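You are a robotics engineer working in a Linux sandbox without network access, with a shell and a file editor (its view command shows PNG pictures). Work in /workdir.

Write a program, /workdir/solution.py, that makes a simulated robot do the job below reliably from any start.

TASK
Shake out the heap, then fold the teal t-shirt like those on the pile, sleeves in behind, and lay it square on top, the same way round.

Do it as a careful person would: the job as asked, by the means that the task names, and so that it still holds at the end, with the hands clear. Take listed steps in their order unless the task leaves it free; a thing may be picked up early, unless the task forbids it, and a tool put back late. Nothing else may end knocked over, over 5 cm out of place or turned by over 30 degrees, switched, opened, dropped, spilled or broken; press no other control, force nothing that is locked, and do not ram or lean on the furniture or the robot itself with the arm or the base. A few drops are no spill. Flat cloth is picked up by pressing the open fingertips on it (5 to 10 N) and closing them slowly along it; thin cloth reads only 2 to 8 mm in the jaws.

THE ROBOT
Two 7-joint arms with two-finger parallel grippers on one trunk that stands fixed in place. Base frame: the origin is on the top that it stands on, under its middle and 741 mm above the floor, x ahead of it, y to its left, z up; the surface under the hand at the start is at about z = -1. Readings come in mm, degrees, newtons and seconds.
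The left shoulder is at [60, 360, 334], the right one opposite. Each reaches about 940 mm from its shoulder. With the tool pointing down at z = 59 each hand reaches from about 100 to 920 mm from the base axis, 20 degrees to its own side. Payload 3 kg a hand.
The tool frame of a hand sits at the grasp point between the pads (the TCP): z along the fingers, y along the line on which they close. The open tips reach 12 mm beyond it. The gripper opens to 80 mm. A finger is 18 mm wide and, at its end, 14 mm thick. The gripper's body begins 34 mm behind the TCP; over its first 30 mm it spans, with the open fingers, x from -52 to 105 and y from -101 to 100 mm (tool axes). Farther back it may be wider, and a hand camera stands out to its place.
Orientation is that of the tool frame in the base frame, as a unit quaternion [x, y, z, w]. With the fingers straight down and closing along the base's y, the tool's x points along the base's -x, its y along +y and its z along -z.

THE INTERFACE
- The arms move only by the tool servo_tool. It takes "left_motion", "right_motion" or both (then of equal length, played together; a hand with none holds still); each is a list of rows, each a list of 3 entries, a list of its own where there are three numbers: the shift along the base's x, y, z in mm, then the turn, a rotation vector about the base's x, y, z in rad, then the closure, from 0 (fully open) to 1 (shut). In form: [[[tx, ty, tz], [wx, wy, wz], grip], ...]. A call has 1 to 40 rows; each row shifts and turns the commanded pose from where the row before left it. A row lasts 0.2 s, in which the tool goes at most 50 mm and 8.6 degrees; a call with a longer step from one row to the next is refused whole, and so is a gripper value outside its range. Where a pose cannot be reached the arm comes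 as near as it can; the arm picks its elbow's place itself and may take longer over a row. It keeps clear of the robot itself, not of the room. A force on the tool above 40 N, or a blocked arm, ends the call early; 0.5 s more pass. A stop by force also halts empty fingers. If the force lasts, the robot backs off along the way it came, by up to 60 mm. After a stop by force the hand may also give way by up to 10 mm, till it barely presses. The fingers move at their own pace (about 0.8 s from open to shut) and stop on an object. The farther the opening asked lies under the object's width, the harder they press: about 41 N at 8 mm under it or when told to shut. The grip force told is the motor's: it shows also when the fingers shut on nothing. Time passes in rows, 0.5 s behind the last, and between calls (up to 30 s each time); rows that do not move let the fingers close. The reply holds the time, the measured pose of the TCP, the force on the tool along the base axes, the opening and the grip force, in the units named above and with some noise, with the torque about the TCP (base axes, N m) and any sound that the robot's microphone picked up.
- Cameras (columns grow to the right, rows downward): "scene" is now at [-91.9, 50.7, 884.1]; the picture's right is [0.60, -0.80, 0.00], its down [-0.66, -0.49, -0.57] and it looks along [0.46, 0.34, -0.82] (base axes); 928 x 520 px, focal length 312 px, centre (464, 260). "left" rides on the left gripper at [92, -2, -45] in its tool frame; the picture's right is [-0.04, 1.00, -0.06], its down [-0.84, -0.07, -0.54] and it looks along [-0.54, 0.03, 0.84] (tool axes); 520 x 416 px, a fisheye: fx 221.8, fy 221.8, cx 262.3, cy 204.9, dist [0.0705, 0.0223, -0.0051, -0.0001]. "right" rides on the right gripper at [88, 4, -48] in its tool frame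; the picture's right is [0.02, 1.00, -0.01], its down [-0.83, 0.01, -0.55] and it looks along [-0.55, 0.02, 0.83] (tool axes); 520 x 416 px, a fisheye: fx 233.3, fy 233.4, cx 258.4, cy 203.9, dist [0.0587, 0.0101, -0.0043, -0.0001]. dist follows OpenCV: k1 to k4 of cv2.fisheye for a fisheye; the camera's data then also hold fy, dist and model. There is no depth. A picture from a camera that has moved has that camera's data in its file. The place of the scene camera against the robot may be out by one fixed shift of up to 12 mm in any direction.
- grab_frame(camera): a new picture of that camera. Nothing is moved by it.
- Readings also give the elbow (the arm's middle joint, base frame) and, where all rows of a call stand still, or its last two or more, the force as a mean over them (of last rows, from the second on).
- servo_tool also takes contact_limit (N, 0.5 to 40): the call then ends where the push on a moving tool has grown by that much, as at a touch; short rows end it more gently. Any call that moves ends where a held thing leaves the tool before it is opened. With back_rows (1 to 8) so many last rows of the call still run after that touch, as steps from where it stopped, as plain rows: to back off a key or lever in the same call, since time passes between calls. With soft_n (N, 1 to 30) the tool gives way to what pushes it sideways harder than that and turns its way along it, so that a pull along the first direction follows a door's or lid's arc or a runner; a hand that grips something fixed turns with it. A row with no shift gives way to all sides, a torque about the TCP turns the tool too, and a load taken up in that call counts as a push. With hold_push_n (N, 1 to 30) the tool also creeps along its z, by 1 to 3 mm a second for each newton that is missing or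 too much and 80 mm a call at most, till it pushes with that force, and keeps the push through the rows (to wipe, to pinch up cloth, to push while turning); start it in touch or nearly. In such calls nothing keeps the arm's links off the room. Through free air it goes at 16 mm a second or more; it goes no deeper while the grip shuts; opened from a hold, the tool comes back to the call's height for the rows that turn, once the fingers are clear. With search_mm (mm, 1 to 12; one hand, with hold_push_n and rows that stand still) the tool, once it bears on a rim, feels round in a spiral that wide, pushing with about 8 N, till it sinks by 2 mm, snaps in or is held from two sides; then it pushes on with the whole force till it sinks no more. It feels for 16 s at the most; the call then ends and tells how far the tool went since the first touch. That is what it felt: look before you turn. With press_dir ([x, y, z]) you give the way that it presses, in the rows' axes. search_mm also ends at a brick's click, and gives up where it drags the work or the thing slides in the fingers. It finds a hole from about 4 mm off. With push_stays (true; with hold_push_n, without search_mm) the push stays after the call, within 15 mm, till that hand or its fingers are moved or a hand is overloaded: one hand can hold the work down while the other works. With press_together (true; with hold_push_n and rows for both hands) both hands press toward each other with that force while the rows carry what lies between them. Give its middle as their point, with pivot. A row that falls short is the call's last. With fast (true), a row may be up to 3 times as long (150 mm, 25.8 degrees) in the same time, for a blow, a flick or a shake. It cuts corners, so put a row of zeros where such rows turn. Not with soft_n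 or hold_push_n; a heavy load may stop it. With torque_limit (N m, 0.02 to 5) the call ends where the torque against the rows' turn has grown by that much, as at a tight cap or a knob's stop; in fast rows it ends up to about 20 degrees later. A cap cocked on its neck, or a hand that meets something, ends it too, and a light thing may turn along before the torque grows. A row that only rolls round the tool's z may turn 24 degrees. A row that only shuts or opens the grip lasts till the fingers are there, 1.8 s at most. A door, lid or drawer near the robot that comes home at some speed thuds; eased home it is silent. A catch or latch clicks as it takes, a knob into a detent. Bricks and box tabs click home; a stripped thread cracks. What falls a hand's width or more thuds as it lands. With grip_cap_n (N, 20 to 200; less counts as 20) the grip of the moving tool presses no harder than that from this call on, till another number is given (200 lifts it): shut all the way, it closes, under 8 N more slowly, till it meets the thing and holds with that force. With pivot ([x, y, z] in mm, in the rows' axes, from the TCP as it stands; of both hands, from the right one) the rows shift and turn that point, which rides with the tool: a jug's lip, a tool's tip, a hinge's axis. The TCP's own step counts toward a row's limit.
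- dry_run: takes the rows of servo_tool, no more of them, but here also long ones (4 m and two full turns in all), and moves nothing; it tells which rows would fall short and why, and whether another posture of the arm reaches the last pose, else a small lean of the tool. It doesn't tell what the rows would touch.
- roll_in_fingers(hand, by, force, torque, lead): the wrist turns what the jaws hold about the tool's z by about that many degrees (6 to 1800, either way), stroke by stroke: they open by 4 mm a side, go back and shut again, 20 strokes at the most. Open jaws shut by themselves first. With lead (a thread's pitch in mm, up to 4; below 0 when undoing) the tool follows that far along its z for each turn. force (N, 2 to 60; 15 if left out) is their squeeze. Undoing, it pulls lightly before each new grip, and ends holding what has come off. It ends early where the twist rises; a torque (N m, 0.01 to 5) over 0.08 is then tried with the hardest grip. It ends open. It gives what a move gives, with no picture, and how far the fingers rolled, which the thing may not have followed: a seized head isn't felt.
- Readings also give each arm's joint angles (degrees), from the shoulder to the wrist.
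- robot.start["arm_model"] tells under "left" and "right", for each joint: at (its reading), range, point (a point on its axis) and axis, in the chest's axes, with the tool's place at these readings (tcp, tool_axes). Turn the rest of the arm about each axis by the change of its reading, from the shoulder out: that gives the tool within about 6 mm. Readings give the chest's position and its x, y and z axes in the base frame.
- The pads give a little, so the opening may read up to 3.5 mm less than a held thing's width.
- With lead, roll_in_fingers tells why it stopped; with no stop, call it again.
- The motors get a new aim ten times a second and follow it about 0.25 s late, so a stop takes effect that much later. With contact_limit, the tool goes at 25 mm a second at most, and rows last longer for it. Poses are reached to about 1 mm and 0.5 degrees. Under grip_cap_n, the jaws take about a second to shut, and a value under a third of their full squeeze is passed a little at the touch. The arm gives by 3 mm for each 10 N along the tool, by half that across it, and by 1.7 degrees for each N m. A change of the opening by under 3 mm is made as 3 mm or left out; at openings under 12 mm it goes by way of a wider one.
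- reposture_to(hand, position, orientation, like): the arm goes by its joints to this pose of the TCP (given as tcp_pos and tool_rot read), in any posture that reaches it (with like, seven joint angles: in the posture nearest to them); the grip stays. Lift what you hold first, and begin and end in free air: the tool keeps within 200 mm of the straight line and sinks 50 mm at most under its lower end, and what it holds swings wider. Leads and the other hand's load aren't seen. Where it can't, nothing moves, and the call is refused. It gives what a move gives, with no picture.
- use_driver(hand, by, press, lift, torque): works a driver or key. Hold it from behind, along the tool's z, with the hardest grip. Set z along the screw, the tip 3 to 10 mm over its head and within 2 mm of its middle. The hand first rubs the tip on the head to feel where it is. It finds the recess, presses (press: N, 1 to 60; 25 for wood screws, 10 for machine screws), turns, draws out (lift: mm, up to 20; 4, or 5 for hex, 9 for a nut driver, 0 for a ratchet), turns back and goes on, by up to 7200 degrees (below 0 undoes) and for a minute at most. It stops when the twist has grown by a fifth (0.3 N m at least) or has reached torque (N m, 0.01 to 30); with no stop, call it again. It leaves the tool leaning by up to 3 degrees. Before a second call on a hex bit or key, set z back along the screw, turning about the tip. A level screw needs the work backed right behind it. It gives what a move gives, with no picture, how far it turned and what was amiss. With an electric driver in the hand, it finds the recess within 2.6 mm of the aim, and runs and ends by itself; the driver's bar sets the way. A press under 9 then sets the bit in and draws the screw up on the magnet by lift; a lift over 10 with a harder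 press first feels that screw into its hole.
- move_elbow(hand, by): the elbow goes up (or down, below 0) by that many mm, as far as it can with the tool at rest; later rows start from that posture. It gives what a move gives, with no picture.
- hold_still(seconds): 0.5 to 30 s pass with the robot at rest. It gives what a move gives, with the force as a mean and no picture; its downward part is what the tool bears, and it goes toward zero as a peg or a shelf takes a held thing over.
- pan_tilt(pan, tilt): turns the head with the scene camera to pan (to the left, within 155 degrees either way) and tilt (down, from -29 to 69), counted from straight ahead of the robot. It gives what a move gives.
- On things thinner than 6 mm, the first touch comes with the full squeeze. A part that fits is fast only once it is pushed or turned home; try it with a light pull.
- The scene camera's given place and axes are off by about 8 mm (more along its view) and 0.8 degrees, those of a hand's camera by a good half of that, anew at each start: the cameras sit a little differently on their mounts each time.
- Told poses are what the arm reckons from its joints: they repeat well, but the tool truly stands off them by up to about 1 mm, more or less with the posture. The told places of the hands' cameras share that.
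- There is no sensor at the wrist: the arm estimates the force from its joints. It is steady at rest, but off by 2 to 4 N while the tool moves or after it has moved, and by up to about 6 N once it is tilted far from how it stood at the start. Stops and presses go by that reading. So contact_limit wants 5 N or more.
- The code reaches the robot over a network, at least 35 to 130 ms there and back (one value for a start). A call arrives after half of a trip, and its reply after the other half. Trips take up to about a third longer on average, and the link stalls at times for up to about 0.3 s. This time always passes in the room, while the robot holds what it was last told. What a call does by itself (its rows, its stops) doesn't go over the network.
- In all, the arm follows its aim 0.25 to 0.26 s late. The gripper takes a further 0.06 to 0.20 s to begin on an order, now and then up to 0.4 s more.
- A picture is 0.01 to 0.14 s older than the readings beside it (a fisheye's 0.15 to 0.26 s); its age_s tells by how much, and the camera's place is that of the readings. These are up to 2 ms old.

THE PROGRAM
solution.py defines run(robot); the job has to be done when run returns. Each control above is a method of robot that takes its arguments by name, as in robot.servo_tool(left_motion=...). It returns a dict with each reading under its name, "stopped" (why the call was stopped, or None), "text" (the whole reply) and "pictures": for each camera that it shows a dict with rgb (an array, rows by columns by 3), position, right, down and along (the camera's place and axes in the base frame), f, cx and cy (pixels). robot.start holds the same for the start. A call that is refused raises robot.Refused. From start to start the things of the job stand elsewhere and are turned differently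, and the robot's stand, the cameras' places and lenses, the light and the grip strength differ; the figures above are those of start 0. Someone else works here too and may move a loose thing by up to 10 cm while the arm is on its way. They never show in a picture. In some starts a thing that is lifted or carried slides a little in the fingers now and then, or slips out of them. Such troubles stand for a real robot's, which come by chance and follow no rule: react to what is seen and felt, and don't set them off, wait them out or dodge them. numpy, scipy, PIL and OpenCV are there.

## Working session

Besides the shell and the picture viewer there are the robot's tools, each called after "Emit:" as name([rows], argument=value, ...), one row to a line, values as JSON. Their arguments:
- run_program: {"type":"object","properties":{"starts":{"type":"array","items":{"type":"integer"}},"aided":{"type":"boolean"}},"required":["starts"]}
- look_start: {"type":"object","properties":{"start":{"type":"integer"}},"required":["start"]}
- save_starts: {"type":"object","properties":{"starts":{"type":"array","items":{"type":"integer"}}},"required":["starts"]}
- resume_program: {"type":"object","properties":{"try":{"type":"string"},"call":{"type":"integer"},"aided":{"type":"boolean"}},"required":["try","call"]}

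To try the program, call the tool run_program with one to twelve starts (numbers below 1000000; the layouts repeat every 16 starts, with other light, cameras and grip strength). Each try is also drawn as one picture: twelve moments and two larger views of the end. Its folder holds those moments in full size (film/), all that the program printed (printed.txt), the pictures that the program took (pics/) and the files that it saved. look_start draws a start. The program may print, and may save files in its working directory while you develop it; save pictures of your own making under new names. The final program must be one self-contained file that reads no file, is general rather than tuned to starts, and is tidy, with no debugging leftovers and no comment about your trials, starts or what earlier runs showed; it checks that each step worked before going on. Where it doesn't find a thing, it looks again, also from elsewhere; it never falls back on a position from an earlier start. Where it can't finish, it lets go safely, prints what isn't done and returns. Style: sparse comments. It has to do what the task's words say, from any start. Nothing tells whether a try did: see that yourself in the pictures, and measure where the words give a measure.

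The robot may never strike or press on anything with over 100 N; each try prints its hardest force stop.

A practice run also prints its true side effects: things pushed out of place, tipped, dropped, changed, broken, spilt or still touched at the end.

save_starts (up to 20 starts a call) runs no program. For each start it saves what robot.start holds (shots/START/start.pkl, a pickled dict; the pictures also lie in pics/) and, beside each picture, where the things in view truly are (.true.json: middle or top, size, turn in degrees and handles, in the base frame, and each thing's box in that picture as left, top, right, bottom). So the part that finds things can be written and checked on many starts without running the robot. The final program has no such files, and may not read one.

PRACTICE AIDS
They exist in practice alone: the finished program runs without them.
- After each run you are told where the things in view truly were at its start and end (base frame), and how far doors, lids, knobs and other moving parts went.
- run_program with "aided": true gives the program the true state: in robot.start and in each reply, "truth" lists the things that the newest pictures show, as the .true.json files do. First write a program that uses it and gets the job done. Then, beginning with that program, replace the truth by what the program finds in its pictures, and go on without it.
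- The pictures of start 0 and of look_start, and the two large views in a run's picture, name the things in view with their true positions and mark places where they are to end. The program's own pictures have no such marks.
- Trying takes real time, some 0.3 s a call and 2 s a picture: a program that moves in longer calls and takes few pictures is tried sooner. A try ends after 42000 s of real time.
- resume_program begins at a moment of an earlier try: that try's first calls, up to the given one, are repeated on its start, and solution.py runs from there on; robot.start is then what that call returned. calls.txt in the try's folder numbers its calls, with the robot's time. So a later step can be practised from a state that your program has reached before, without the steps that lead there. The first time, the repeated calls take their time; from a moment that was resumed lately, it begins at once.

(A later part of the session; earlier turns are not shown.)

```bash
cd /workdir && wc -l src/*.py && cat src/a_vision.py && cat dev/build.sh dev/dbg.py
```

```text
  230 src/a_vision.py
  119 src/b_arms.py
  491 src/c_job.py
  840 total
"""Shake out a teal t-shirt, fold it like those on the pile and lay it on top."""
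import re

import cv2
import numpy as np
from scipy import ndimage
from scipy.spatial.transform import Rotation as Rot
import sys; sys.path.insert(0, "/workdir/dev"); import dbg  # DBG
def note(*a): open("log.txt", "a").write(" ".join(str(np.round(x, 1).tolist()) if isinstance(x, (np.ndarray, float, np.floating)) else str(x) for x in a) + "\n")  # DBG

HANDS = ("left", "right")
SHOULDER = {"left": np.array([60.0, 360.0]), "right": np.array([60.0, -360.0])}
RES = 1.5  # mm to a pixel in plan views


class Setback(Exception):
    """A step did not work out."""


def unit(degrees):
    return np.array([np.cos(np.radians(degrees)), np.sin(np.radians(degrees))])


def heading(v):
    return np.degrees(np.arctan2(v[..., 1], v[..., 0]))


def wrap(degrees, period=360):
    return (degrees + period / 2) % period - period / 2


def length(v):
    return np.linalg.norm(v, axis=-1)


class Frame:
    """Plane coordinates: along a heading, and to the left of it."""

    def __init__(self, origin, angle):
        self.origin, self.angle = np.array(origin, float), float(angle)
        self.axes = np.array([unit(angle), unit(angle + 90)])

    def world(self, along, across):
        return self.origin + np.stack([along, across], -1) @ self.axes

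    def local(self, xy):
        return (xy - self.origin) @ self.axes.T


# ---------------------------------------------------------------- seeing

def project(pic, points):
    d = points - np.array(pic["position"])
    x, y, z = (d @ np.array(pic[k]) for k in ("right", "down", "along"))
    r = np.hypot(x, y) + 1e-9
    t = np.arctan2(r, z)
    if pic.get("model") == "fisheye":
        off = t * (1 + sum(k * t ** (2 * i + 2) for i, k in enumerate(pic["dist"])))
    else:
        off = np.tan(t)
    off = np.where(t < 1.15, off, 20) / r
    return pic["cx"] + pic["f"] * off * x, pic["cy"] + pic.get("fy", pic["f"]) * off * y


def tints(rgb):
    """How strongly green to blue the pixels are, how blue, and which are pink."""
    r, g, b = cv2.GaussianBlur(rgb.astype(np.float32), (0, 0), 1).transpose(2, 0, 1)
    top = np.maximum(g, b)
    hue = (b - g) / np.maximum(top - r, 4)
    cool = (top - r) / (top + 4) * ((hue > -1.6) & (hue < 0.6))
    return cool, hue, (r > 1.25 * g + 8) & (b > 1.12 * g + 6)


def teal_band(rgb):
    """The shirt is the bluer of the picture's two cool colours; the other is the mat."""
    cool, hue, _ = tints(rgb)
    keep = ndimage.binary_erosion(cool > 0.24, iterations=3) & (rgb[..., 1] > 25)
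    if keep.sum() < 500:
        raise Setback("the camera shows neither mat nor shirt")
    order = np.argsort(hue[keep])
    hue, cool = hue[keep][order], cool[keep][order]
    n = np.arange(1, len(hue))
    k = np.argmax(np.cumsum(hue - hue.mean())[:-1] ** 2 / (n * (len(hue) - n))) + 1
    mat, shirt = np.median(hue[:k]), np.median(hue[k:])
    return mat + max(0.58 * (shirt - mat), 0.09), shirt + 0.3, 0.5 * np.median(cool[k:])


def disc(mm):
    n = 2 * int(mm / RES / 2) + 1
    return cv2.getStructuringElement(cv2.MORPH_ELLIPSE, (n, n))


def opened(mask, mm):
    return cv2.morphologyEx(mask.astype(np.uint8), cv2.MORPH_OPEN, disc(mm)) > 0


def closed(mask, mm):
    return cv2.morphologyEx(mask.astype(np.uint8), cv2.MORPH_CLOSE, disc(mm)) > 0


def blobs(mask, least):
    """Connected parts of at least that many square mm, the largest first."""
    labels, _ = ndimage.label(mask)
    areas = np.bincount(labels.ravel())[1:] * RES ** 2
    return [labels == i + 1 for i in np.argsort(-areas) if areas[i] >= least]


class Plan:
    """A picture laid out on a level plane, with the cloth marked."""

    def __init__(self, pic, z, centre, half):
        steps = np.arange(-half, half, RES)
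        self.xy = np.stack(np.meshgrid(steps + centre[0], steps + centre[1], indexing="ij"), -1)
        u, v = project(pic, np.dstack([self.xy, np.full(self.xy.shape[:2], z)]))
        rgb = np.ascontiguousarray(pic["rgb"])
        self.rgb = cv2.remap(rgb, u.astype(np.float32), v.astype(np.float32), cv2.INTER_CUBIC)
        cool, hue, pink = tints(self.rgb)
        low, high, strong = teal_band(rgb)
        self.mat = (cool > 0.15) & (hue <= low)
        self.teal = opened((cool > strong) & (hue > low) & (hue < high), 4)
        self.pink = opened(pink, 10)
        cloth = self.teal | self.pink
        for patch in blobs(self.pink, 800):
            around = ndimage.distance_transform_edt(~patch) * RES < 60
            cloth |= closed(cloth, 100) & around & ~self.mat
        parts = blobs(ndimage.binary_fill_holes(closed(cloth, 7)), 6000)
        self.cloths = [p for p in parts if self.teal[p].mean() > 0.35]

    def outline(self, mask):
        """The blob's edge, anticlockwise, with a point at each mm."""
        rings, _ = cv2.findContours(mask.astype(np.uint8), cv2.RETR_EXTERNAL, cv2.CHAIN_APPROX_NONE)
        ring = max(rings, key=len)[:, 0]
        points = ndimage.gaussian_filter1d(self.xy[ring[:, 1], ring[:, 0]], 1.2, axis=0, mode="wrap")
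        if cv2.contourArea(points.astype(np.float32), True) < 0:
            points = points[::-1]
        run = np.r_[0, np.cumsum(length(np.diff(points, axis=0)))]
        return np.stack([np.interp(np.arange(run[-1]), run, c) for c in points.T], -1)


def turning(outline, span):
    ahead, behind = np.roll(outline, -span, 0) - outline, outline - np.roll(outline, span, 0)
    return wrap(heading(ahead) - heading(behind)), heading(ahead - behind)


def corners(outline):
    """Convex corners as (place, inward heading, sharpness): cut corners are sharp, folds round."""
    near, _ = turning(outline, 9)
    wide, inward = turning(outline, 22)
    sharp = np.minimum(np.minimum(near - 0.5 * np.maximum(wide - near - 8, 0), wide - 15), 55)
    both = near + wide
    peaks = (both == ndimage.maximum_filter1d(both, 35, mode="wrap")) & (wide > 28)
    return [(outline[i], inward[i], sharp[i]) for i in np.flatnonzero(peaks)]


def straight_edge(points, facing, spread):
    """The outward heading and the offset of the line that most points lie on."""
    best = (0, facing, 0.0)
    for angle in np.arange(facing - spread, facing + spread + 0.1, 1.0):
        d = np.sort(points @ unit(angle))
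        count = np.searchsorted(d, d + 7) - np.arange(len(d))
        if count.max() > best[0]:
            best = (count.max(), angle, d[count.argmax()] + 3.5)
    on = points[np.abs(points @ unit(best[1]) - best[2]) < 6]
    normal = np.linalg.svd(on - on.mean(0), full_matrices=False)[2][1]
    angle = facing + wrap(heading(normal) - facing, 180)
    return angle, on.mean(0) @ unit(angle)


def find_hem(outline):
    """The two corners of a hem that lies free with the body straight behind it, or None."""
    found, best = None, 0.88
    tips = [c for c in corners(outline) if c[2] > 30]
    shape = outline.astype(np.float32)
    for a in tips:
        for b in tips:
            width = length(b[0] - a[0])
            if not 255 < width < 360:
                continue
            frame = Frame(a[0], heading(b[0] - a[0]))
            if max(abs(wrap(a[1] - frame.angle - 45)), abs(wrap(b[1] - frame.angle - 135))) > 28:
                continue
            k = np.linspace(0, 1, 20)
            rim = np.vstack([frame.world(width * k, 0 * k), frame.world(8 * k, 190 * k),
                             frame.world(width - 8 * k, 190 * k)])
            off = np.abs([cv2.pointPolygonTest(shape, tuple(map(float, p)), True) for p in rim])
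            score = np.mean(off < 24) - off.mean() / 400
            if score > best and frame.local(outline)[:, 1].max() > 280:
                found, best = (a, b), score
    return found


def box_of(outline, angle):
    """A frame at the middle of a folded shirt, its collar ahead, with its length and width."""
    middle = outline.mean(0)
    edges = []
    for turn in (90, 180, 270):
        facing = angle + turn
        side = outline[(outline - middle) @ unit(facing) > 30]
        edges.append(straight_edge(side, facing, 15)[0] - turn)
    frame = Frame(middle, np.mean(edges))
    along, across = frame.local(outline).T
    left, right = (np.median(across[(np.abs(along) < 60) & (across * s > 0)]) for s in (1, -1))
    fold = np.median(along[(np.abs(across) < 55) & (along < 0)])
    collar = np.mean(along[(np.abs(across) < 62) & (along > 0)])
    return Frame(frame.world((fold + collar) / 2, (left + right) / 2), frame.angle), collar - fold, left - right


def find_pile(plan):
    """The square teal thing with a whole print; the collar is at the end away from the print."""
    for mask in plan.cloths:
        outline = plan.outline(mask)
        middle, sides, angle = cv2.minAreaRect(outline.astype(np.float32))
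        if not 130 < min(sides) <= max(sides) < 300 or mask.sum() * RES ** 2 < 0.82 * np.prod(sides):
            continue
        if (plan.pink & mask).sum() * RES ** 2 < 1500:
            continue
        away = heading(middle - plan.xy[opened(mask & ~plan.teal, 20)].mean(0))
        angle += 90 * (sides[1] > sides[0])
        return box_of(outline, away + wrap(angle - away, 180))
    return None


def level_of(pics, xy, heights):
    """The height at which two pictures agree best about the points."""
    def sample(pic, z):
        u, v = project(pic, np.c_[xy, np.full(len(xy), z)])
        seen = np.stack([ndimage.map_coordinates(pic["rgb"][..., c].astype(float), [v, u], order=1)
                         for c in range(3)])
        return (seen - seen.mean(1, keepdims=True)).ravel()
    return max(heights, key=lambda z: np.corrcoef(sample(pics[0], z), sample(pics[1], z))[0, 1])
cd /workdir && cat src/a_vision.py src/b_arms.py src/c_job.py > solution.py && python3 -c "import ast;ast.parse(open('/workdir/solution.py').read())"
import os, re, sys, time, json, pickle
import numpy as np, cv2
T0 = time.time(); N = [0]; FRAME = [np.zeros(2), 0.0]; LAST = [None]
START = int((re.search(r"start(\d+)", os.getcwd()) or [0, 0])[1])
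def log(*a): open("log.txt", "a").write(" ".join(map(str, a)) + "\n")
def var(name, default):
    v = json.load(open("/workdir/dev/vars.json")).get(name)
    if v is None: return default
    v = v.get(str(START), default) if isinstance(v, dict) else v[START % len(v)]
    log("VAR", name, v); return v
def fmt(t):
    c, a = FRAME[0], np.radians(FRAME[1])
    M = np.array([[np.cos(a), np.sin(a)], [-np.sin(a), np.cos(a)]])
    f = lambda p: "(%d,%d,%d)" % (*(M @ (np.array(p[:2]) - c)), p[2])
    s = "corners " + "".join(map(f, t["corners"])) + " top %d" % t["top_z"]
    return s + (" own " + "".join(map(f, t["own_corners"])) + " neck " + f(t["neck"]) + " open %.2f" % t["lies_open"] if "neck" in t else "")
def truth(rep):
    for t in rep.get("truth") or []:
        if t["name"] == "teal t-shirt": log("   truth", fmt(t)); LAST[0] = t
        elif "folded" in t["name"]: log("   piletruth", fmt(t))
def moved(arms, ways, stopped):
    s = arms.state; f = sys._getframe(2)
    log("  .%s<%s t=%.0f/%d" % (f.f_code.co_name, f.f_back.f_code.co_name, s["t"], time.time() - T0),
        *["%s%s g%.1f f%s q%s" % (h[0], np.round(s[h + "_tcp_pos"]).astype(int).tolist(), s[h + "_finger_gap"], np.round(s[h + "_contact_force"]).astype(int).tolist(), np.round(s[h + "_joint angles"]).astype(int).tolist()) for h in ways], "STOP " + stopped[:90] if stopped else "")
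def show(tag, pl, marks=()):
    im = pl.rgb[::-1, ::-1].copy()
    P = lambda p: tuple(int(v) for v in ((pl.xy[-1, -1] - np.array(p[:2])) / 1.5 + .5)[::-1])
    for c in pl.cloths:
        for p in pl.outline(c)[::6]: cv2.circle(im, P(p), 0, (255, 255, 0), -1)
    for m in marks: cv2.circle(im, P(m), 3, (255, 0, 0), 1)
    if tag in ("shirt", "halved", "packet") and pl.cloths:
        c = P(pl.xy[pl.cloths[0]].mean(0)); im = cv2.getRectSubPix(im, (400, 400) if tag != "packet" else (220, 220), c)
    N[0] += 1; cv2.imwrite("dbg_%02d_%s.png" % (N[0], tag), im[..., ::-1])
def pile(tag, job, pl):
    g = np.arange(150, -150, -.75); T, S = np.meshgrid(g, g, indexing="ij")
    ij = ((job.pile.world(T, S) - pl.xy[0, 0]) / 1.5).astype(np.float32)
    im = cv2.remap(pl.rgb, ij[..., 1], ij[..., 0], cv2.INTER_CUBIC)
    q = lambda s, t: (int((150 - s) / .75), int((150 - t) / .75))
    cv2.rectangle(im, q(job.wide / 2, job.long / 2), q(-job.wide / 2, -job.long / 2), (255, 255, 0), 1)
    N[0] += 1; cv2.imwrite("dbg_%02d_%s.png" % (N[0], tag), im[..., ::-1])
```

```bash
cd /workdir && cat src/b_arms.py
```

```text
# ---------------------------------------------------------------- moving

# Outermost points of gripper, camera and wrist, in the tool frame.
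HULL = np.array([(x, y, z) for x in (-30, 30) for y in (-102, 102) for z in (-34, -95)]
                + [(105, y, -55) for y in (-25, 25)] + [(-52, 0, -40), (0, -40, 12), (0, 40, 12)]
                + [(*(48 * unit(a)), -270) for a in range(0, 360, 45)], float)


def tilt(degrees, toward):
    """The turn that swings downward fingers toward a heading."""
    return Rot.from_rotvec(np.r_[unit(toward - 90), 0] * np.radians(degrees))


def tool(yaw, pitch=0.0):
    """Fingers down with the camera behind the heading yaw; pitch lifts the camera."""
    return tilt(pitch, yaw + 180) * Rot.from_euler("z", yaw, degrees=True) * Rot.from_quat([0, 1, 0, 0])


def bearing(hand, xy):
    return heading(np.asarray(xy[:2]) - SHOULDER[hand])


def least_lean(hand, xy, z):
    """How far the fingers must point back at their own base for the elbow to reach."""
    leans = np.arange(-45.0, 75.0)
    c, s = unit(leans)
    out = length(xy - SHOULDER[hand]) + 210 * s - 88 * c
    tight = leans[np.hypot(np.maximum(out, 0), z + 210 * c + 88 * s - 334) < 240]
    return tight.max() + 1 if len(tight) else -45.0


class Arms:
    """Moves the hands through poses (position, rotation, finger gap or None)."""

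    def __init__(self, robot):
        self.robot, self.state = robot, robot.start
        self.asked = {h: robot.start[h + "_finger_gap"] for h in HANDS}

    def place(self, hand):
        return np.array(self.state[hand + "_tcp_pos"], float)

    def turn(self, hand):
        return Rot.from_quat(self.state[hand + "_tool_rot"])

    def gap(self, hand):
        return self.state[hand + "_finger_gap"]

    def holds(self, hand):
        return self.asked[hand] == 0 and 1.4 < self.gap(hand) < 35

    def shifted(self, hand, by=(0, 0, 0), gap=None):
        return self.place(hand) + by, self.turn(hand), gap

    def picture(self, camera):
        reply = self.robot.grab_frame(camera=camera)
        dbg.truth(reply)  # DBG
        return reply["pictures"][camera]

    def in_rows(self, ways, step):
        """One pose a row for each hand, in step with each other."""
        last = {h: (self.place(h), self.turn(h), self.asked[h]) for h in ways}
        rows = []
        for poses in zip(*ways.values()):
            legs = {h: (p - last[h][0], (r * last[h][1].inv()).as_rotvec(), last[h][2] if g is None else g)
                    for h, (p, r, g) in zip(ways, poses)}
            n = max(int(max(length(d) / step, length(w) / 0.14)) + 1 for d, w, _ in legs.values())
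            for _ in range(n):
                last = {h: (last[h][0] + d / n, Rot.from_rotvec(w / n) * last[h][1], g)
                        for h, (d, w, g) in legs.items()}
                rows.append(last)
        return rows

    def go(self, ways, step=45.0, **options):
        """Returns whether a touch ended the move; raises where it was cut short otherwise."""
        carrying = [h for h, way in ways.items() if self.holds(h) and not any(g for _, _, g in way)]
        rows = self.in_rows(ways, step)
        while rows:
            batch, motion = rows[:40], {}
            for h in ways:
                poses = [self.shifted(h)] + [row[h] for row in batch]
                motion[h + "_motion"] = [
                    [(b[0] - a[0]).tolist(), (b[1] * a[1].inv()).as_rotvec().tolist(),
                     float(np.clip(1 - b[2] / 80, 0, 1))] for a, b in zip(poses, poses[1:])]
            self.state = self.robot.servo_tool(**motion, **options)
            stopped = self.state["stopped"]
            number = re.search(r"row (\d+)", stopped or "")
            done = int(np.clip(int(number[1]), 1, len(batch))) if number else len(batch)
            self.asked.update({h: batch[done - 1][h][2] for h in ways})
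            dbg.moved(self, ways, stopped)  # DBG
            if not all(self.holds(h) for h in carrying):
                raise Setback("the cloth slipped out of the fingers")
            if stopped and "left the tool" not in stopped:
                if "contact_limit" in options and "blocked" not in stopped:
                    return True
                raise Setback(stopped)
            if not stopped and any(length(self.place(h) - batch[-1][h][0]) > 14 for h in ways):
                note(self.state["text"][:300])  # DBG
                raise Setback("an arm fell short of its pose")
            rest = rows[done:] or (rows[-1:] if stopped else [])
            rows = self.in_rows({h: [row[h] for row in rest] for h in ways}, step + 1)
        return False

    def straighten(self, hand):
        """Brings a drifted elbow back over the line from the shoulder to the hand."""
        joints = self.state[hand + "_joint angles"]
        if abs(joints[2]) < 20 and abs(joints[4]) < 50:
            return
        sign = -1 if hand == "left" else 1
        out = bearing(hand, self.place(hand))
        yaw = heading(-self.turn(hand).apply([1, 0, 0]))
        like = [sign * out, 0, 0, joints[3], 0, 55, sign * wrap(out - yaw)]
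        try:
            self.state = self.robot.reposture_to(hand=hand, position=self.place(hand).tolist(), like=like,
                                                 orientation=self.turn(hand).as_quat().tolist())
        except self.robot.Refused:
            pass
        note("straighten", hand, joints, self.state[hand + "_joint angles"])  # DBG
```

```bash
cd /workdir && cat src/c_job.py
```

```text
# ---------------------------------------------------------------- the job

LEDGE = 122.0  # bare table between the mat and the wall
SHIRT_LENGTH = 405.0  # hem to collar
JAWS = 44.0  # opening for a pinch


class Job:
    def __init__(self, robot):
        self.robot, self.arms = robot, Arms(robot)
        self.table = 0.0
        self.wall = None
        self.tried = []

    # ---- poses and looks

    def pose(self, hand, xy, height, yaw, pitch=0.0, gap=None):
        xy, out = np.asarray(xy, float), bearing(hand, xy)
        extra = least_lean(hand, xy, height) - pitch * np.cos(np.radians(yaw - out))
        return np.r_[xy, self.table + height], tilt(max(extra, 0), out + 180) * tool(yaw, pitch), gap

    def room(self, pose):
        """How far the hand stays from the wall."""
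        if self.wall is None:
            return np.inf
        return -self.wall.local((pose[0] + pose[1].apply(HULL))[:, :2])[:, 0].max()

    def route(self, hand, goal):
        """Poses to a goal in the air, curving round the arm's own base."""
        start = self.arms.shifted(hand)
        a, b = (bearing(hand, p[0]) for p in (start, goal))
        spin = lambda angle: Rot.from_euler("z", angle, degrees=True)
        base = np.r_[SHOULDER[hand], 0]
        (p, r), (q, s) = ((spin(-t).apply(e[0] - base), spin(-t) * e[1]) for t, e in ((a, start), (b, goal)))
        mid = -45 if hand == "left" else 45  # middle of the wrist's range
        u, v = (mid + wrap(heading(e.apply([0, 1, 0])) - 90 - mid) for e in (r, s))
        r, s = spin(-u) * r, spin(-v) * s
        way = []
        for k in np.linspace(0, 1, 7)[1:]:
            swing = spin(a + k * (b - a))
            lean = Rot.from_rotvec(k * (s * r.inv()).as_rotvec()) * r
            way.append((base + swing.apply(p + k * (q - p)), swing * spin(u + k * (v - u)) * lean, goal[2]))
        return way

    def travel(self, **goals):
        goals = {h: g for h, g in goals.items()
                 if length(g[0] - self.arms.place(h)) > 5 or (g[1] * self.arms.turn(h).inv()).magnitude() > 0.05}
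        if goals:
            self.arms.go({h: self.route(h, g) for h, g in goals.items()})

    def rest(self, hand):
        out = 12 if hand == "left" else 8
        return self.pose(hand, SHOULDER[hand] + 300 * unit(out), 330, out)

    def park(self, *hands):
        self.travel(**{h: self.rest(h) for h in hands})
        for hand in hands:
            self.arms.straighten(hand)

    def look(self, hand, xy, height, yaw=0.0, pitch=22.0):
        """A picture with that hand's camera over a place."""
        turn = tool(yaw, pitch)
        tcp = np.r_[xy, height] - turn.apply([90, 0, -46])
        pose = self.pose(hand, tcp[:2], tcp[2], yaw, pitch, 80)
        if self.room(pose) < 25:
            pose[0][:2] -= (25 - self.room(pose)) * self.wall.axes[0]
        self.travel(**{hand: pose})
        self.arms.straighten(hand)
        return self.arms.picture(hand)

    def overview(self, height=4.0):
        self.park("left")
        return Plan(self.look("right", np.array([350.0, 50.0]), 430), self.table + height, (400, 100), 560)

    def shirt_in(self, plan, near, within):
        for mask in plan.cloths:
            if length(plan.xy[mask].mean(0) - near) < within:
                return mask
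        raise Setback("the shirt is not where it was")

    def survey(self):
        """Finds the mat's height, the wall behind it and a free place to work."""
        self.robot.pan_tilt(pan=6, tilt=52)
        self.park("left")
        pic = self.look("right", np.array([350.0, 50.0]), 430)
        plan = Plan(pic, self.table, (400, 100), 560)
        clear = ndimage.distance_transform_edt(closed(plan.mat, 20)) * RES
        spot = plan.xy.reshape(-1, 2)[np.argmax(np.minimum(clear, 150) - 0.1 * length(plan.xy - (380, 0)))]
        self.feel_table(spot)
        plan = Plan(pic, self.table, (400, 100), 560)
        mats = blobs(closed(opened(plan.mat | plan.teal, 10), 20), 100000)
        if not mats:
            raise Setback("the mat was not found")
        rim = plan.outline(mats[0])
        angle, offset = straight_edge(rim[(rim[:, 0] > 380) & (np.abs(rim[:, 1] - 80) < 330)], 0, 25)
        self.wall = Frame((offset + LEDGE) * unit(angle), angle)
        inside = (plan.xy[..., 0] > 260) & (plan.xy @ unit(angle) < offset - 20) & (plan.xy[..., 1] < 0)
        things = plan.xy[opened(inside & ~mats[0], 25)]
        self.work = Frame((500, np.clip(things[:, 1].max(initial=-400) + 240, 35, 130)), 0.4 * angle)
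        note("survey", self.table, "wall", angle, offset, "work", self.work.origin)  # DBG
        dbg.show("survey", plan, [self.wall.world(-LEDGE, y) for y in range(-300, 400, 50)] + [self.work.origin])  # DBG

    def feel_table(self, xy):
        yaw = bearing("right", xy)
        self.arms.go({"right": [self.pose("right", xy, h, yaw, gap=JAWS) for h in (150, 34)]})
        if not self.arms.go({"right": [self.pose("right", xy, -14, yaw)]}, step=2.5, contact_limit=7):
            raise Setback("the table was not felt")
        self.table = self.arms.place("right")[2] - 12
        self.arms.go({"right": [self.pose("right", xy, 160, yaw)]})

    def over_pile(self, shift=0.0):
        yaw = bearing("left", self.pile.origin)
        return self.look("left", self.pile.origin + shift * unit(yaw - 90), 330, yaw, 28)

    def measure_pile(self):
        for out in (90, 65, 120, 40):
            xy = SHOULDER["left"] + 270 * unit(out)
            found = find_pile(Plan(self.look("left", xy, 400, out, 28), self.table + 25, xy, 400))
            if found:
                self.pile = found[0]
                pics = [self.over_pile(), self.over_pile(110)]
                a, b = np.mgrid[-80:30:3, -55:55:3].reshape(2, -1)
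                self.pile_top = level_of(pics, self.pile.world(a, b), self.table + np.arange(10, 120.0)) - self.table
                if self.locate_pile(pics[0]):
                    return
        raise Setback("the pile was not found")

    def locate_pile(self, pic):
        plan = Plan(pic, self.table + self.pile_top - 12, self.pile.origin, 260)
        found = find_pile(plan)
        if found:
            self.pile, self.long, self.wide = found
            self.side = np.sign(self.pile.local(SHOULDER["left"])[1])
            note("pile", self.pile.origin, self.pile.angle, self.long, self.wide, self.pile_top)  # DBG
        dbg.show("pile", plan)  # DBG
        return found is not None

    def find_shirt(self):
        """The shirt's outline, seen from straight above."""
        def others(plan):
            middles = [plan.xy[mask].mean(0) for mask in plan.cloths]
            return [m for m in middles if length(m - self.pile.origin) > 130 and self.wall.local(m)[0] < 0]

        plan = self.overview()
        middles = others(plan)
        if not middles or length(middles[0] - (350, 50)) > 110:
            self.park("right")
            for xy in middles[:1] + [SHOULDER["left"] + 330 * unit(a) for a in (0, -50, 45)]:
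                for _ in range(3):
                    pic = self.look("left", xy, 330, np.clip(bearing("left", xy), -30, 60), 16)
                    plan = Plan(pic, self.table + 4, xy, 420)
                    middles = others(plan)
                    if not middles or length(middles[0] - xy) < 45:
                        break
                    xy = middles[0]
                if middles:
                    break
            else:
                raise Setback("the shirt was not found")
        dbg.show("shirt", plan)  # DBG
        return plan.outline(self.shirt_in(plan, middles[0], 1))

    # ---- taking hold

    def grip_pose(self, hand, xy, wanted, layers=1):
        """The pose nearest to a wanted yaw in which both fingertips just bear on the cloth."""
        out, need = bearing(hand, xy), least_lean(hand, xy, 15)
        options = []
        for yaw in wanted + np.arange(-180, 180, 5):
            off = abs(wrap(yaw - out))
            least = need / max(np.cos(np.radians(off)), 0.05)
            for pitch in (max(least, 0), -20):
                c, s = unit(abs(pitch))
                pose = (np.r_[xy, self.table + 12 * c + 9 * s + 1 + 2 * layers], tool(yaw, pitch), JAWS)
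                if off <= 100 and least <= pitch <= 40 and self.room(pose) > 10:
                    options.append((abs(wrap(yaw - wanted)) + 0.5 * abs(pitch) + 3 * max(pitch - 22, 0), pose))
        if not options:
            raise Setback("the cloth lies where no hand can take it")
        return min(options, key=lambda option: option[0])[1]

    def pinch(self, grips, above=70.0):
        """grips: hand -> (pose, heading into the cloth or None). The inner finger stays put."""
        self.travel(**{h: self.hover(h, pose, above) for h, (pose, _) in grips.items()})
        for depth in (0.0, 2.0, 3.5):
            ways = {}
            for hand, ((p, turn, gap), inward) in grips.items():
                axis = np.r_[turn.apply([0, 1, 0])[:2], 0]
                slide = axis * (0 if inward is None else np.round(axis[:2] @ unit(inward))) * (gap / 2 - 2)
                low = p - (0, 0, depth)
                ways[hand] = [(low + (0, 0, z), turn, gap) for z in (30, 12, 6, 2, 0)]
                ways[hand] += [(low + k * slide + (0, 0, 0.6 * k), turn, gap * (1 - k))
                               for k in (*np.linspace(0, 1, 7)[1:], 1)]
            self.arms.go(ways)
            grips = {h: g for h, g in grips.items() if not self.arms.holds(h)}
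            if not grips:
                return
        raise Setback("the fingers closed on nothing")

    def hover(self, hand, pose, above):
        p, turn, gap = pose
        out = bearing(hand, p)
        have = np.degrees(np.arcsin(-turn.apply([0, 0, 1])[:2] @ unit(out)))
        extra = max(least_lean(hand, p[:2], p[2] + above) - have, 0)
        return p + (0, 0, above), tilt(extra, out + 180) * turn, gap

    def rise(self, *hands, by=100.0):
        self.arms.go({h: [self.hover(h, self.arms.shifted(h), by)] for h in hands})

    def let_go(self):
        """Lowers whatever is held, opens the hands and lifts them clear."""
        for hand in HANDS:
            try:
                if self.arms.holds(hand) and self.arms.place(hand)[2] > 130:
                    held = [h for h in HANDS if self.arms.holds(h)]
                    self.arms.go({h: [self.hover(h, self.arms.shifted(h), 90 - self.arms.place(h)[2])] for h in held})
            except (Setback, self.robot.Refused):
                pass
            try:
                self.arms.go({hand: [self.arms.shifted(hand, gap=60)]})
                if self.arms.place(hand)[2] < 190:
                    self.rise(hand, by=200 - self.arms.place(hand)[2])
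            except (Setback, self.robot.Refused):
                pass

    # ---- spreading out

    def abreast(self, frame, half, *stops, yaw=0.0, gap=None):
        """Ways for both hands side by side; stops are (along, height, pitch)."""
        return {h: [self.pose(h, frame.world(a, s * half), z, frame.angle - s * yaw, pitch, gap)
                    for a, z, pitch in stops] for h, s in zip(HANDS, (1, -1))}

    def span(self):
        return length((self.arms.place("left") - self.arms.place("right"))[:2]) / 2

    def farthest(self, frame, half, pitch):
        poses = self.abreast(frame, half, (0, 60, pitch))
        return min(self.room(way[0]) for way in poses.values()) - 14

    def nearest(self, frame, half, radius):
        along = np.arange(-350.0, 0)
        clear = [length(frame.world(along, s * half + 0 * along) - SHOULDER[h]) > radius for h, s in zip(HANDS, (1, -1))]
        return along[np.argmax(clear[0] & clear[1])]

    def hang(self, height, least, spread):
        """Lifts the cloth between the hands over the work place, draws it taut and shakes it."""
        arms = self.arms
        self.rise(*HANDS, by=170)
        arms.go(self.abreast(self.work, max(self.span(), least), (-110, height, 0)))
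        for hand in HANDS:
            arms.straighten(hand)
        if spread:
            arms.go(self.abreast(self.work, 270, (-110, height, 0)), step=5, contact_limit=5)
        half = self.span() - (5 if spread else 0)
        beats = [(-110, height + z, 0) for z in (0, 70, 70, 0, 0, 70, 70, 0, 0)]
        arms.go(self.abreast(self.work, half - 2, *beats), step=140, fast=True)
        return half

    def pick_corners(self, outline):
        """Two sharp corners far apart, and not the pair that was laid down last."""
        tips = corners(outline)
        pairs = []
        for a in tips:
            for b in tips:
                apart = a[0] - b[0]
                reach = [length(c[0] - SHOULDER[h]) for h, c in zip(HANDS, (a, b))]
                if length(apart) > 150 and abs(heading(apart) - 90) < 90 and 140 < min(reach) <= max(reach) < 870:
                    again = all(any(length(c[0] - p) < 60 for p in self.tried) for c in (a, b))
                    pairs.append((length(apart) + 2 * (a[2] + b[2]) - 300 * again, a, b))
        if not pairs:
            raise Setback("the shirt shows no corners to take")
        return dict(zip(HANDS, max(pairs, key=lambda pair: pair[0])[1:]))

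    def shake_out(self, outline):
        """Takes the shirt by two corners, shakes it and draws it out on the mat."""
        arms = self.arms
        tips = self.pick_corners(outline)
        spots = {h: c[0] + 24 * unit(c[1]) for h, c in tips.items()}
        across = heading(spots["left"] - spots["right"])
        note("corners", spots["left"], spots["right"])  # DBG
        away = SHOULDER["left"] + 310 * unit(max(bearing("left", spots["left"]), 12))
        self.travel(left=self.pose("left", away, 320, bearing("left", away)))
        self.pinch({"right": (self.grip_pose("right", spots["right"], across - 45), tips["right"][1])}, above=150)
        back = spots["right"] - 25 * unit(across)
        arms.go({"right": [self.pose("right", back, 60, across, -25)]}, step=20)
        self.pinch({"left": (self.grip_pose("left", spots["left"], across - 135), None)}, above=150)
        half = self.hang(430, 140, True)
        far = Frame(self.work.origin, self.wall.angle)
        start = min(self.farthest(far, half, -10), 100)
        end = max(self.nearest(self.work, half, 185), -290)
        there = self.abreast(far, half, (start - 30, 400, -10), (start, 330, -10), (start, 310, -10))
        back = self.abreast(self.work, half, (start - 200, 110, 0), (end + 40, 80, 0), (end, 30, 0))
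        arms.go({h: there[h] + back[h] for h in HANDS}, step=40)
        self.tried = [arms.place(h)[:2] for h in HANDS]
        arms.go({h: [arms.shifted(h, gap=46)] for h in HANDS})
        self.rise(*HANDS)

    # ---- folding

    def print_shows(self, frame, along, height):
        """Whether the side of the hanging shirt that faces the robot is its front."""
        pic = self.arms.picture("scene")
        across, down = np.mgrid[-60:60:5, 190:330:5].reshape(2, -1)
        u, v = project(pic, np.c_[frame.world(along + 0 * across, across), self.table + height - down])
        pink = ndimage.map_coordinates(tints(pic["rgb"])[2], [v, u], order=0)
        note("pink", float(pink.mean() * 100))  # DBG
        return pink.mean() > 0.06

    def fold_hem(self, hem):
        """Spreads the shirt face down by its hem and brings the hem up to the collar."""
        arms, work = self.arms, self.work
        tips = dict(zip(HANDS, sorted(hem, key=lambda c: -c[0][1])))
        across = heading(tips["left"][0] - tips["right"][0])
        self.pinch({h: (self.grip_pose(h, c[0] + 30 * unit(c[1]), across - 180 * (h == "left")), c[1])
                    for h, c in tips.items()})
        half = self.hang(450, 125, length(tips["left"][0] - tips["right"][0]) < 300)
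        way = -1 if self.print_shows(work, -110, 450) else 1
        hanging = SHIRT_LENGTH - 20
        near, far = self.nearest(work, half, 195), self.farthest(work, half, -20)
        if way > 0:
            first, last = near, min(far, near + hanging + 50)
        else:
            first, last = min(far, near + hanging + 50), near
        short = max(hanging + 15 - abs(last - first), 0)
        pitch = lambda a: -20 * np.clip((a + 60) / 80, 0, 1)
        stops = [(first, 450), (first, hanging + 25), (first + 40 * way, hanging - 15),
                 (last - 45 * way, 75 + short), (last, 24 + 1.5 * short)]
        arms.go(self.abreast(work, half, *[(a, z, pitch(a)) for a, z in stops]), step=35)
        arms.picture("scene")  # DBG
        fold = -50 if way > 0 else -190
        drawn = np.clip(fold + 95 * way, near, far)
        arms.go(self.abreast(work, half, (drawn, 190, pitch(drawn)), (fold + 20 * way, 205, 15 * way)), step=35)
        collar = self.collar_at(fold - 210 * way, way)
        end = collar + way * (2 * self.long - SHIRT_LENGTH + 45)
        stops = [(end + way * a, z, 0) for a, z in ((165, 170), (130, 155), (95, 135), (60, 105), (30, 70), (0, 28))]
        arms.go(self.abreast(work, half, *stops, yaw=85))
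        arms.go({h: [arms.shifted(h, gap=36)] for h in HANDS})
        stops = [(end - way * a, z, 0) for a, z in ((20, 28), (40, 32), (40, 110))]
        arms.go(self.abreast(work, half, *stops, yaw=85))
        return work.angle + 90 + 90 * way

    def collar_at(self, expected, way):
        """Where the collar lies along the work place while the hem is held up."""
        found = []
        for hand in HANDS:
            plan = Plan(self.arms.picture(hand), self.table + 4, self.work.world(expected, 0), 330)
            dbg.show("collar", plan)  # DBG
            if plan.cloths:
                along, across = self.work.local(plan.outline(plan.cloths[0])).T
                edge = along[(np.abs(across) < 62) & (np.abs(along - expected) < 110)]
                found += [edge.mean()] if len(edge) > 80 else []
        note("collar", expected, np.array(found))  # DBG
        if not found:
            raise Setback("the collar was not seen")
        return np.mean(found)

    def halved(self, angle):
        """The frame of the halved shirt, from the middle of its fold to its collar, and its cuffs."""
        plan = self.overview(8)
        dbg.show("halved", plan)  # DBG
        outline = plan.outline(self.shirt_in(plan, self.work.world(-140, 0), 200))
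        back = outline[(outline - outline.mean(0)) @ unit(angle) < 0]
        facing, offset = straight_edge(back, angle + 180, 20)
        frame = Frame(offset * unit(facing), facing - 180)
        along, across = frame.local(outline).T
        band = across[(along > 12) & (along < 35)]
        frame = Frame(frame.world(0, (band.min() + band.max()) / 2), frame.angle)
        local = frame.local(outline)
        along, across = local.T
        long = along[(np.abs(across) < 62) & (along > 60)].mean()
        cuffs = {s: local[np.argmax(s * across + 0.3 * along)] for s in (1, -1)}
        note("halved", frame.origin, frame.angle, "long", long, "body", np.ptp(band), cuffs[1], cuffs[-1])  # DBG
        if abs(long - self.long) > 30 or np.ptp(band) < 290 or min(abs(c[1]) for c in cuffs.values()) < 195:
            raise Setback("the shirt did not lie flat")
        return frame, cuffs

    def fold_side(self, frame, cuff, crease, height):
        """Lays one side over by its cuff, so that its fold lies that far from the middle."""
        arms, side = self.arms, np.sign(cuff[1])
        inward = frame.angle - 90 * side
        hand = "left" if unit(inward)[1] < 0 else "right"
        square, skew = wrap(frame.angle, 180), 15 * side
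        along = cuff[0] - 23
        self.park("right" if hand == "left" else "left")
        self.pinch({hand: (self.grip_pose(hand, frame.world(along, cuff[1] - 28 * side), square + skew), inward)})
        start = frame.local(arms.place(hand)[:2])
        end = np.array([along - 5, side * (2 * crease + 38) - cuff[1]])
        arms.go({hand: [self.pose(hand, frame.world(*(start + k * (end - start))),
                                  16 + k * (height - 16) + 85 * np.sin(np.pi * k), square + skew * (1 - 1.8 * k))
                        for k in np.linspace(0.1, 1, 10)]})
        arms.go({hand: [arms.shifted(hand, gap=32)]})
        sweep = np.r_[35 * unit(inward), 4]
        arms.go({hand: [arms.shifted(hand, by) for by in (sweep / 2, sweep, sweep + (0, 0, 90))]})

    def packet(self, angle):
        plan = self.overview(12)
        dbg.show("packet", plan)  # DBG
        outline = plan.outline(self.shirt_in(plan, self.work.world(-140, 0), 200))
        frame, long, wide = box_of(outline, angle)
        note("packet", frame.origin, frame.angle, long, wide)  # DBG
        if abs(long - self.long) > 35 or not 120 < wide < 200:
            raise Setback("the sides did not fold square")
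        return frame, long, wide

    # ---- stacking

    def on_pile(self, along, out, height, lean, gap=None):
        """A pose over the pile; out counts away from the arm, which the fingers lean toward."""
        xy = self.pile.world(along, -self.side * out)
        turn = tilt(lean, self.pile.angle + 90 * self.side) * tool(self.pile.angle)
        return np.r_[xy, self.table + self.pile_top + height], turn, gap

    def stack(self, frame, wide):
        """Takes the packet by one side, through the cuff, and turns it over onto the pile."""
        arms, side = self.arms, self.side
        jaws, along = dbg.var("jaws", 70), dbg.var("along", 5)
        across = side * (wide / 2 + 4 - jaws / 2)
        turn = tilt(8, frame.angle - 90 * side) * tool(frame.angle)
        at = lambda inward, z, gap=None: (np.r_[frame.world(along, across - side * inward), self.table + z], turn, gap)
        self.travel(left=self.hover("left", at(0, 20, jaws), 110))
        arms.go({"left": [at(0, z) for z in (60, 38, 32, 26, 22, 20)]
                 + [at(0, 20 + 3 * k, jaws * (1 - k)) for k in (*np.linspace(0, 1, 9)[1:], 1)]})
        if not arms.holds("left"):
            raise Setback("the fingers missed the folded shirt")
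        arms.go({"left": [self.hover("left", at(*p), 0) for p in ((2, 50), (14, 85), (36, 120), (61, 145), (70, 280))]})
        arms.picture("scene")  # DBG
        self.travel(left=self.hover("left", self.on_pile(along, 90, 260, 0), 0))
        shift = dbg.var("shift", 0)
        stops = [(0, 230, 35), (-30, 210, 45), (-60, 190, 55), (-85, 170, 60)]
        arms.go({"left": [self.on_pile(along, s + shift, z, lean) for s, z, lean in stops]})
        arms.state = self.robot.hold_still(seconds=0.8)
        arms.picture("left")  # DBG
        stops = [(-85, 145, 60), (-85, 128, 60), (-72, 120, 60), (-50, 115, 60), (-25, 105, 58),
                 (0, 88, 54), (15, 70, 50), (25, 55, 46), (30, 44, 42)]
        arms.go({"left": [self.on_pile(along, s + shift, z, lean) for s, z, lean in stops]})
        arms.go({"left": [arms.shifted("left", gap=48)]})
        stops = [(50, 48, 40), (80, 55, 40), (100, 110, 30)]
        arms.go({"left": [self.on_pile(along, s + shift, z, lean) for s, z, lean in stops]})

    def tidy(self):
        plan = Plan(self.over_pile(), self.table + self.pile_top + 20, self.pile.origin, 200)
        dbg.pile("laid", self, plan)  # DBG
        art = opened(plan.cloths[0] & ~plan.teal, 20)
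        out = -self.side * self.pile.local(plan.xy[art])[:, 1]
        off = out.max() - 60
        pull = np.clip(-off - 5, 15, 70)
        note("print", out.min(), out.max(), "pull", pull)  # DBG
        along, s = dbg.var("pull_at", -15), 30
        lean = max(12, least_lean("left", self.pile.world(along, -self.side * s), 70) - 3)
        at = lambda s, z, gap=None: self.on_pile(along, s, z, lean, gap)
        self.travel(left=self.hover("left", at(s, 28, JAWS), 70))
        self.arms.go({"left": [at(s, z) for z in (55, 40, 28)]
                      + [at(s, 28 + k, JAWS * (1 - k)) for k in (*np.linspace(0, 1, 6)[1:], 1)]})
        self.arms.go({"left": [at(s + k * pull, z) for k, z in ((0.1, 42), (0.35, 50), (0.65, 48), (0.9, 40), (1, 34))]})
        self.arms.go({"left": [self.arms.shifted("left", gap=40)]})
        self.arms.go({"left": [at(s + pull + d, z) for d, z in ((20, 36), (40, 40), (40, 90))]})
        plan = Plan(self.over_pile(), self.table + self.pile_top + 20, self.pile.origin, 200)
        dbg.pile("pulled", self, plan)  # DBG

    def attempt(self):
        for _ in range(3):
            outline = self.find_shirt()
            hem = find_hem(outline)
            if hem:
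                break
            self.shake_out(outline)
        else:
            raise Setback("the hem did not come free")
        frame, cuffs = self.halved(self.fold_hem(hem))
        self.fold_side(frame, cuffs[self.side], dbg.var("near", 74), 32)
        self.fold_side(frame, cuffs[-self.side], dbg.var("far", 82), 36)
        frame, _, wide = self.packet(frame.angle)
        self.park("right")
        if not self.locate_pile(self.over_pile()):
            self.measure_pile()
        dbg.FRAME[:] = self.pile.origin, self.pile.angle  # DBG
        self.stack(frame, wide)
        self.tidy()


def run(robot):
    job = Job(robot)
    try:
        job.survey()
        job.measure_pile()
        job.attempt()
    except (Setback, robot.Refused) as trouble:
        note("SETBACK", trouble, __import__("traceback").format_exc())  # DBG
        job.let_go()
        print("Not done:", trouble)
```

```bash
cd /workdir && cat dev/vars.json; echo '{}' > dev/vars.json; bash dev/build.sh; cat dev/m.py
```

```text
{}
# m.py RUN tag[,tag] cols width : montage of debug pictures
import sys,glob,re,cv2,numpy as np
run,tags,cols,w=sys.argv[1],sys.argv[2].split(','),int(sys.argv[3]),int(sys.argv[4])
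ims=[]
for d in sorted([x for r in run.split(',') for x in glob.glob(f'/workdir/runs/{r}*')],key=lambda d:int(d.split('start')[1])):
    for f in sorted(glob.glob(d+'/dbg_*.png')):
        if f[:-4].split('_')[-1] in tags:
            im=cv2.resize(cv2.imread(f),(w,w),interpolation=cv2.INTER_AREA)
            k=np.clip(170/np.percentile(im.max(2),90),1,2.2); im=np.clip(im*k,0,255).astype(np.uint8)
            cv2.putText(im,d.split('start')[1]+' '+f.split('dbg_')[1][:-4],(3,14),0,.45,(255,255,255),1); ims.append(im)
while len(ims)%cols: ims.append(ims[0]*0)
cv2.imwrite('/tmp/a.png',np.vstack([np.hstack(ims[i:i+cols]) for i in range(0,len(ims),cols)]))
```

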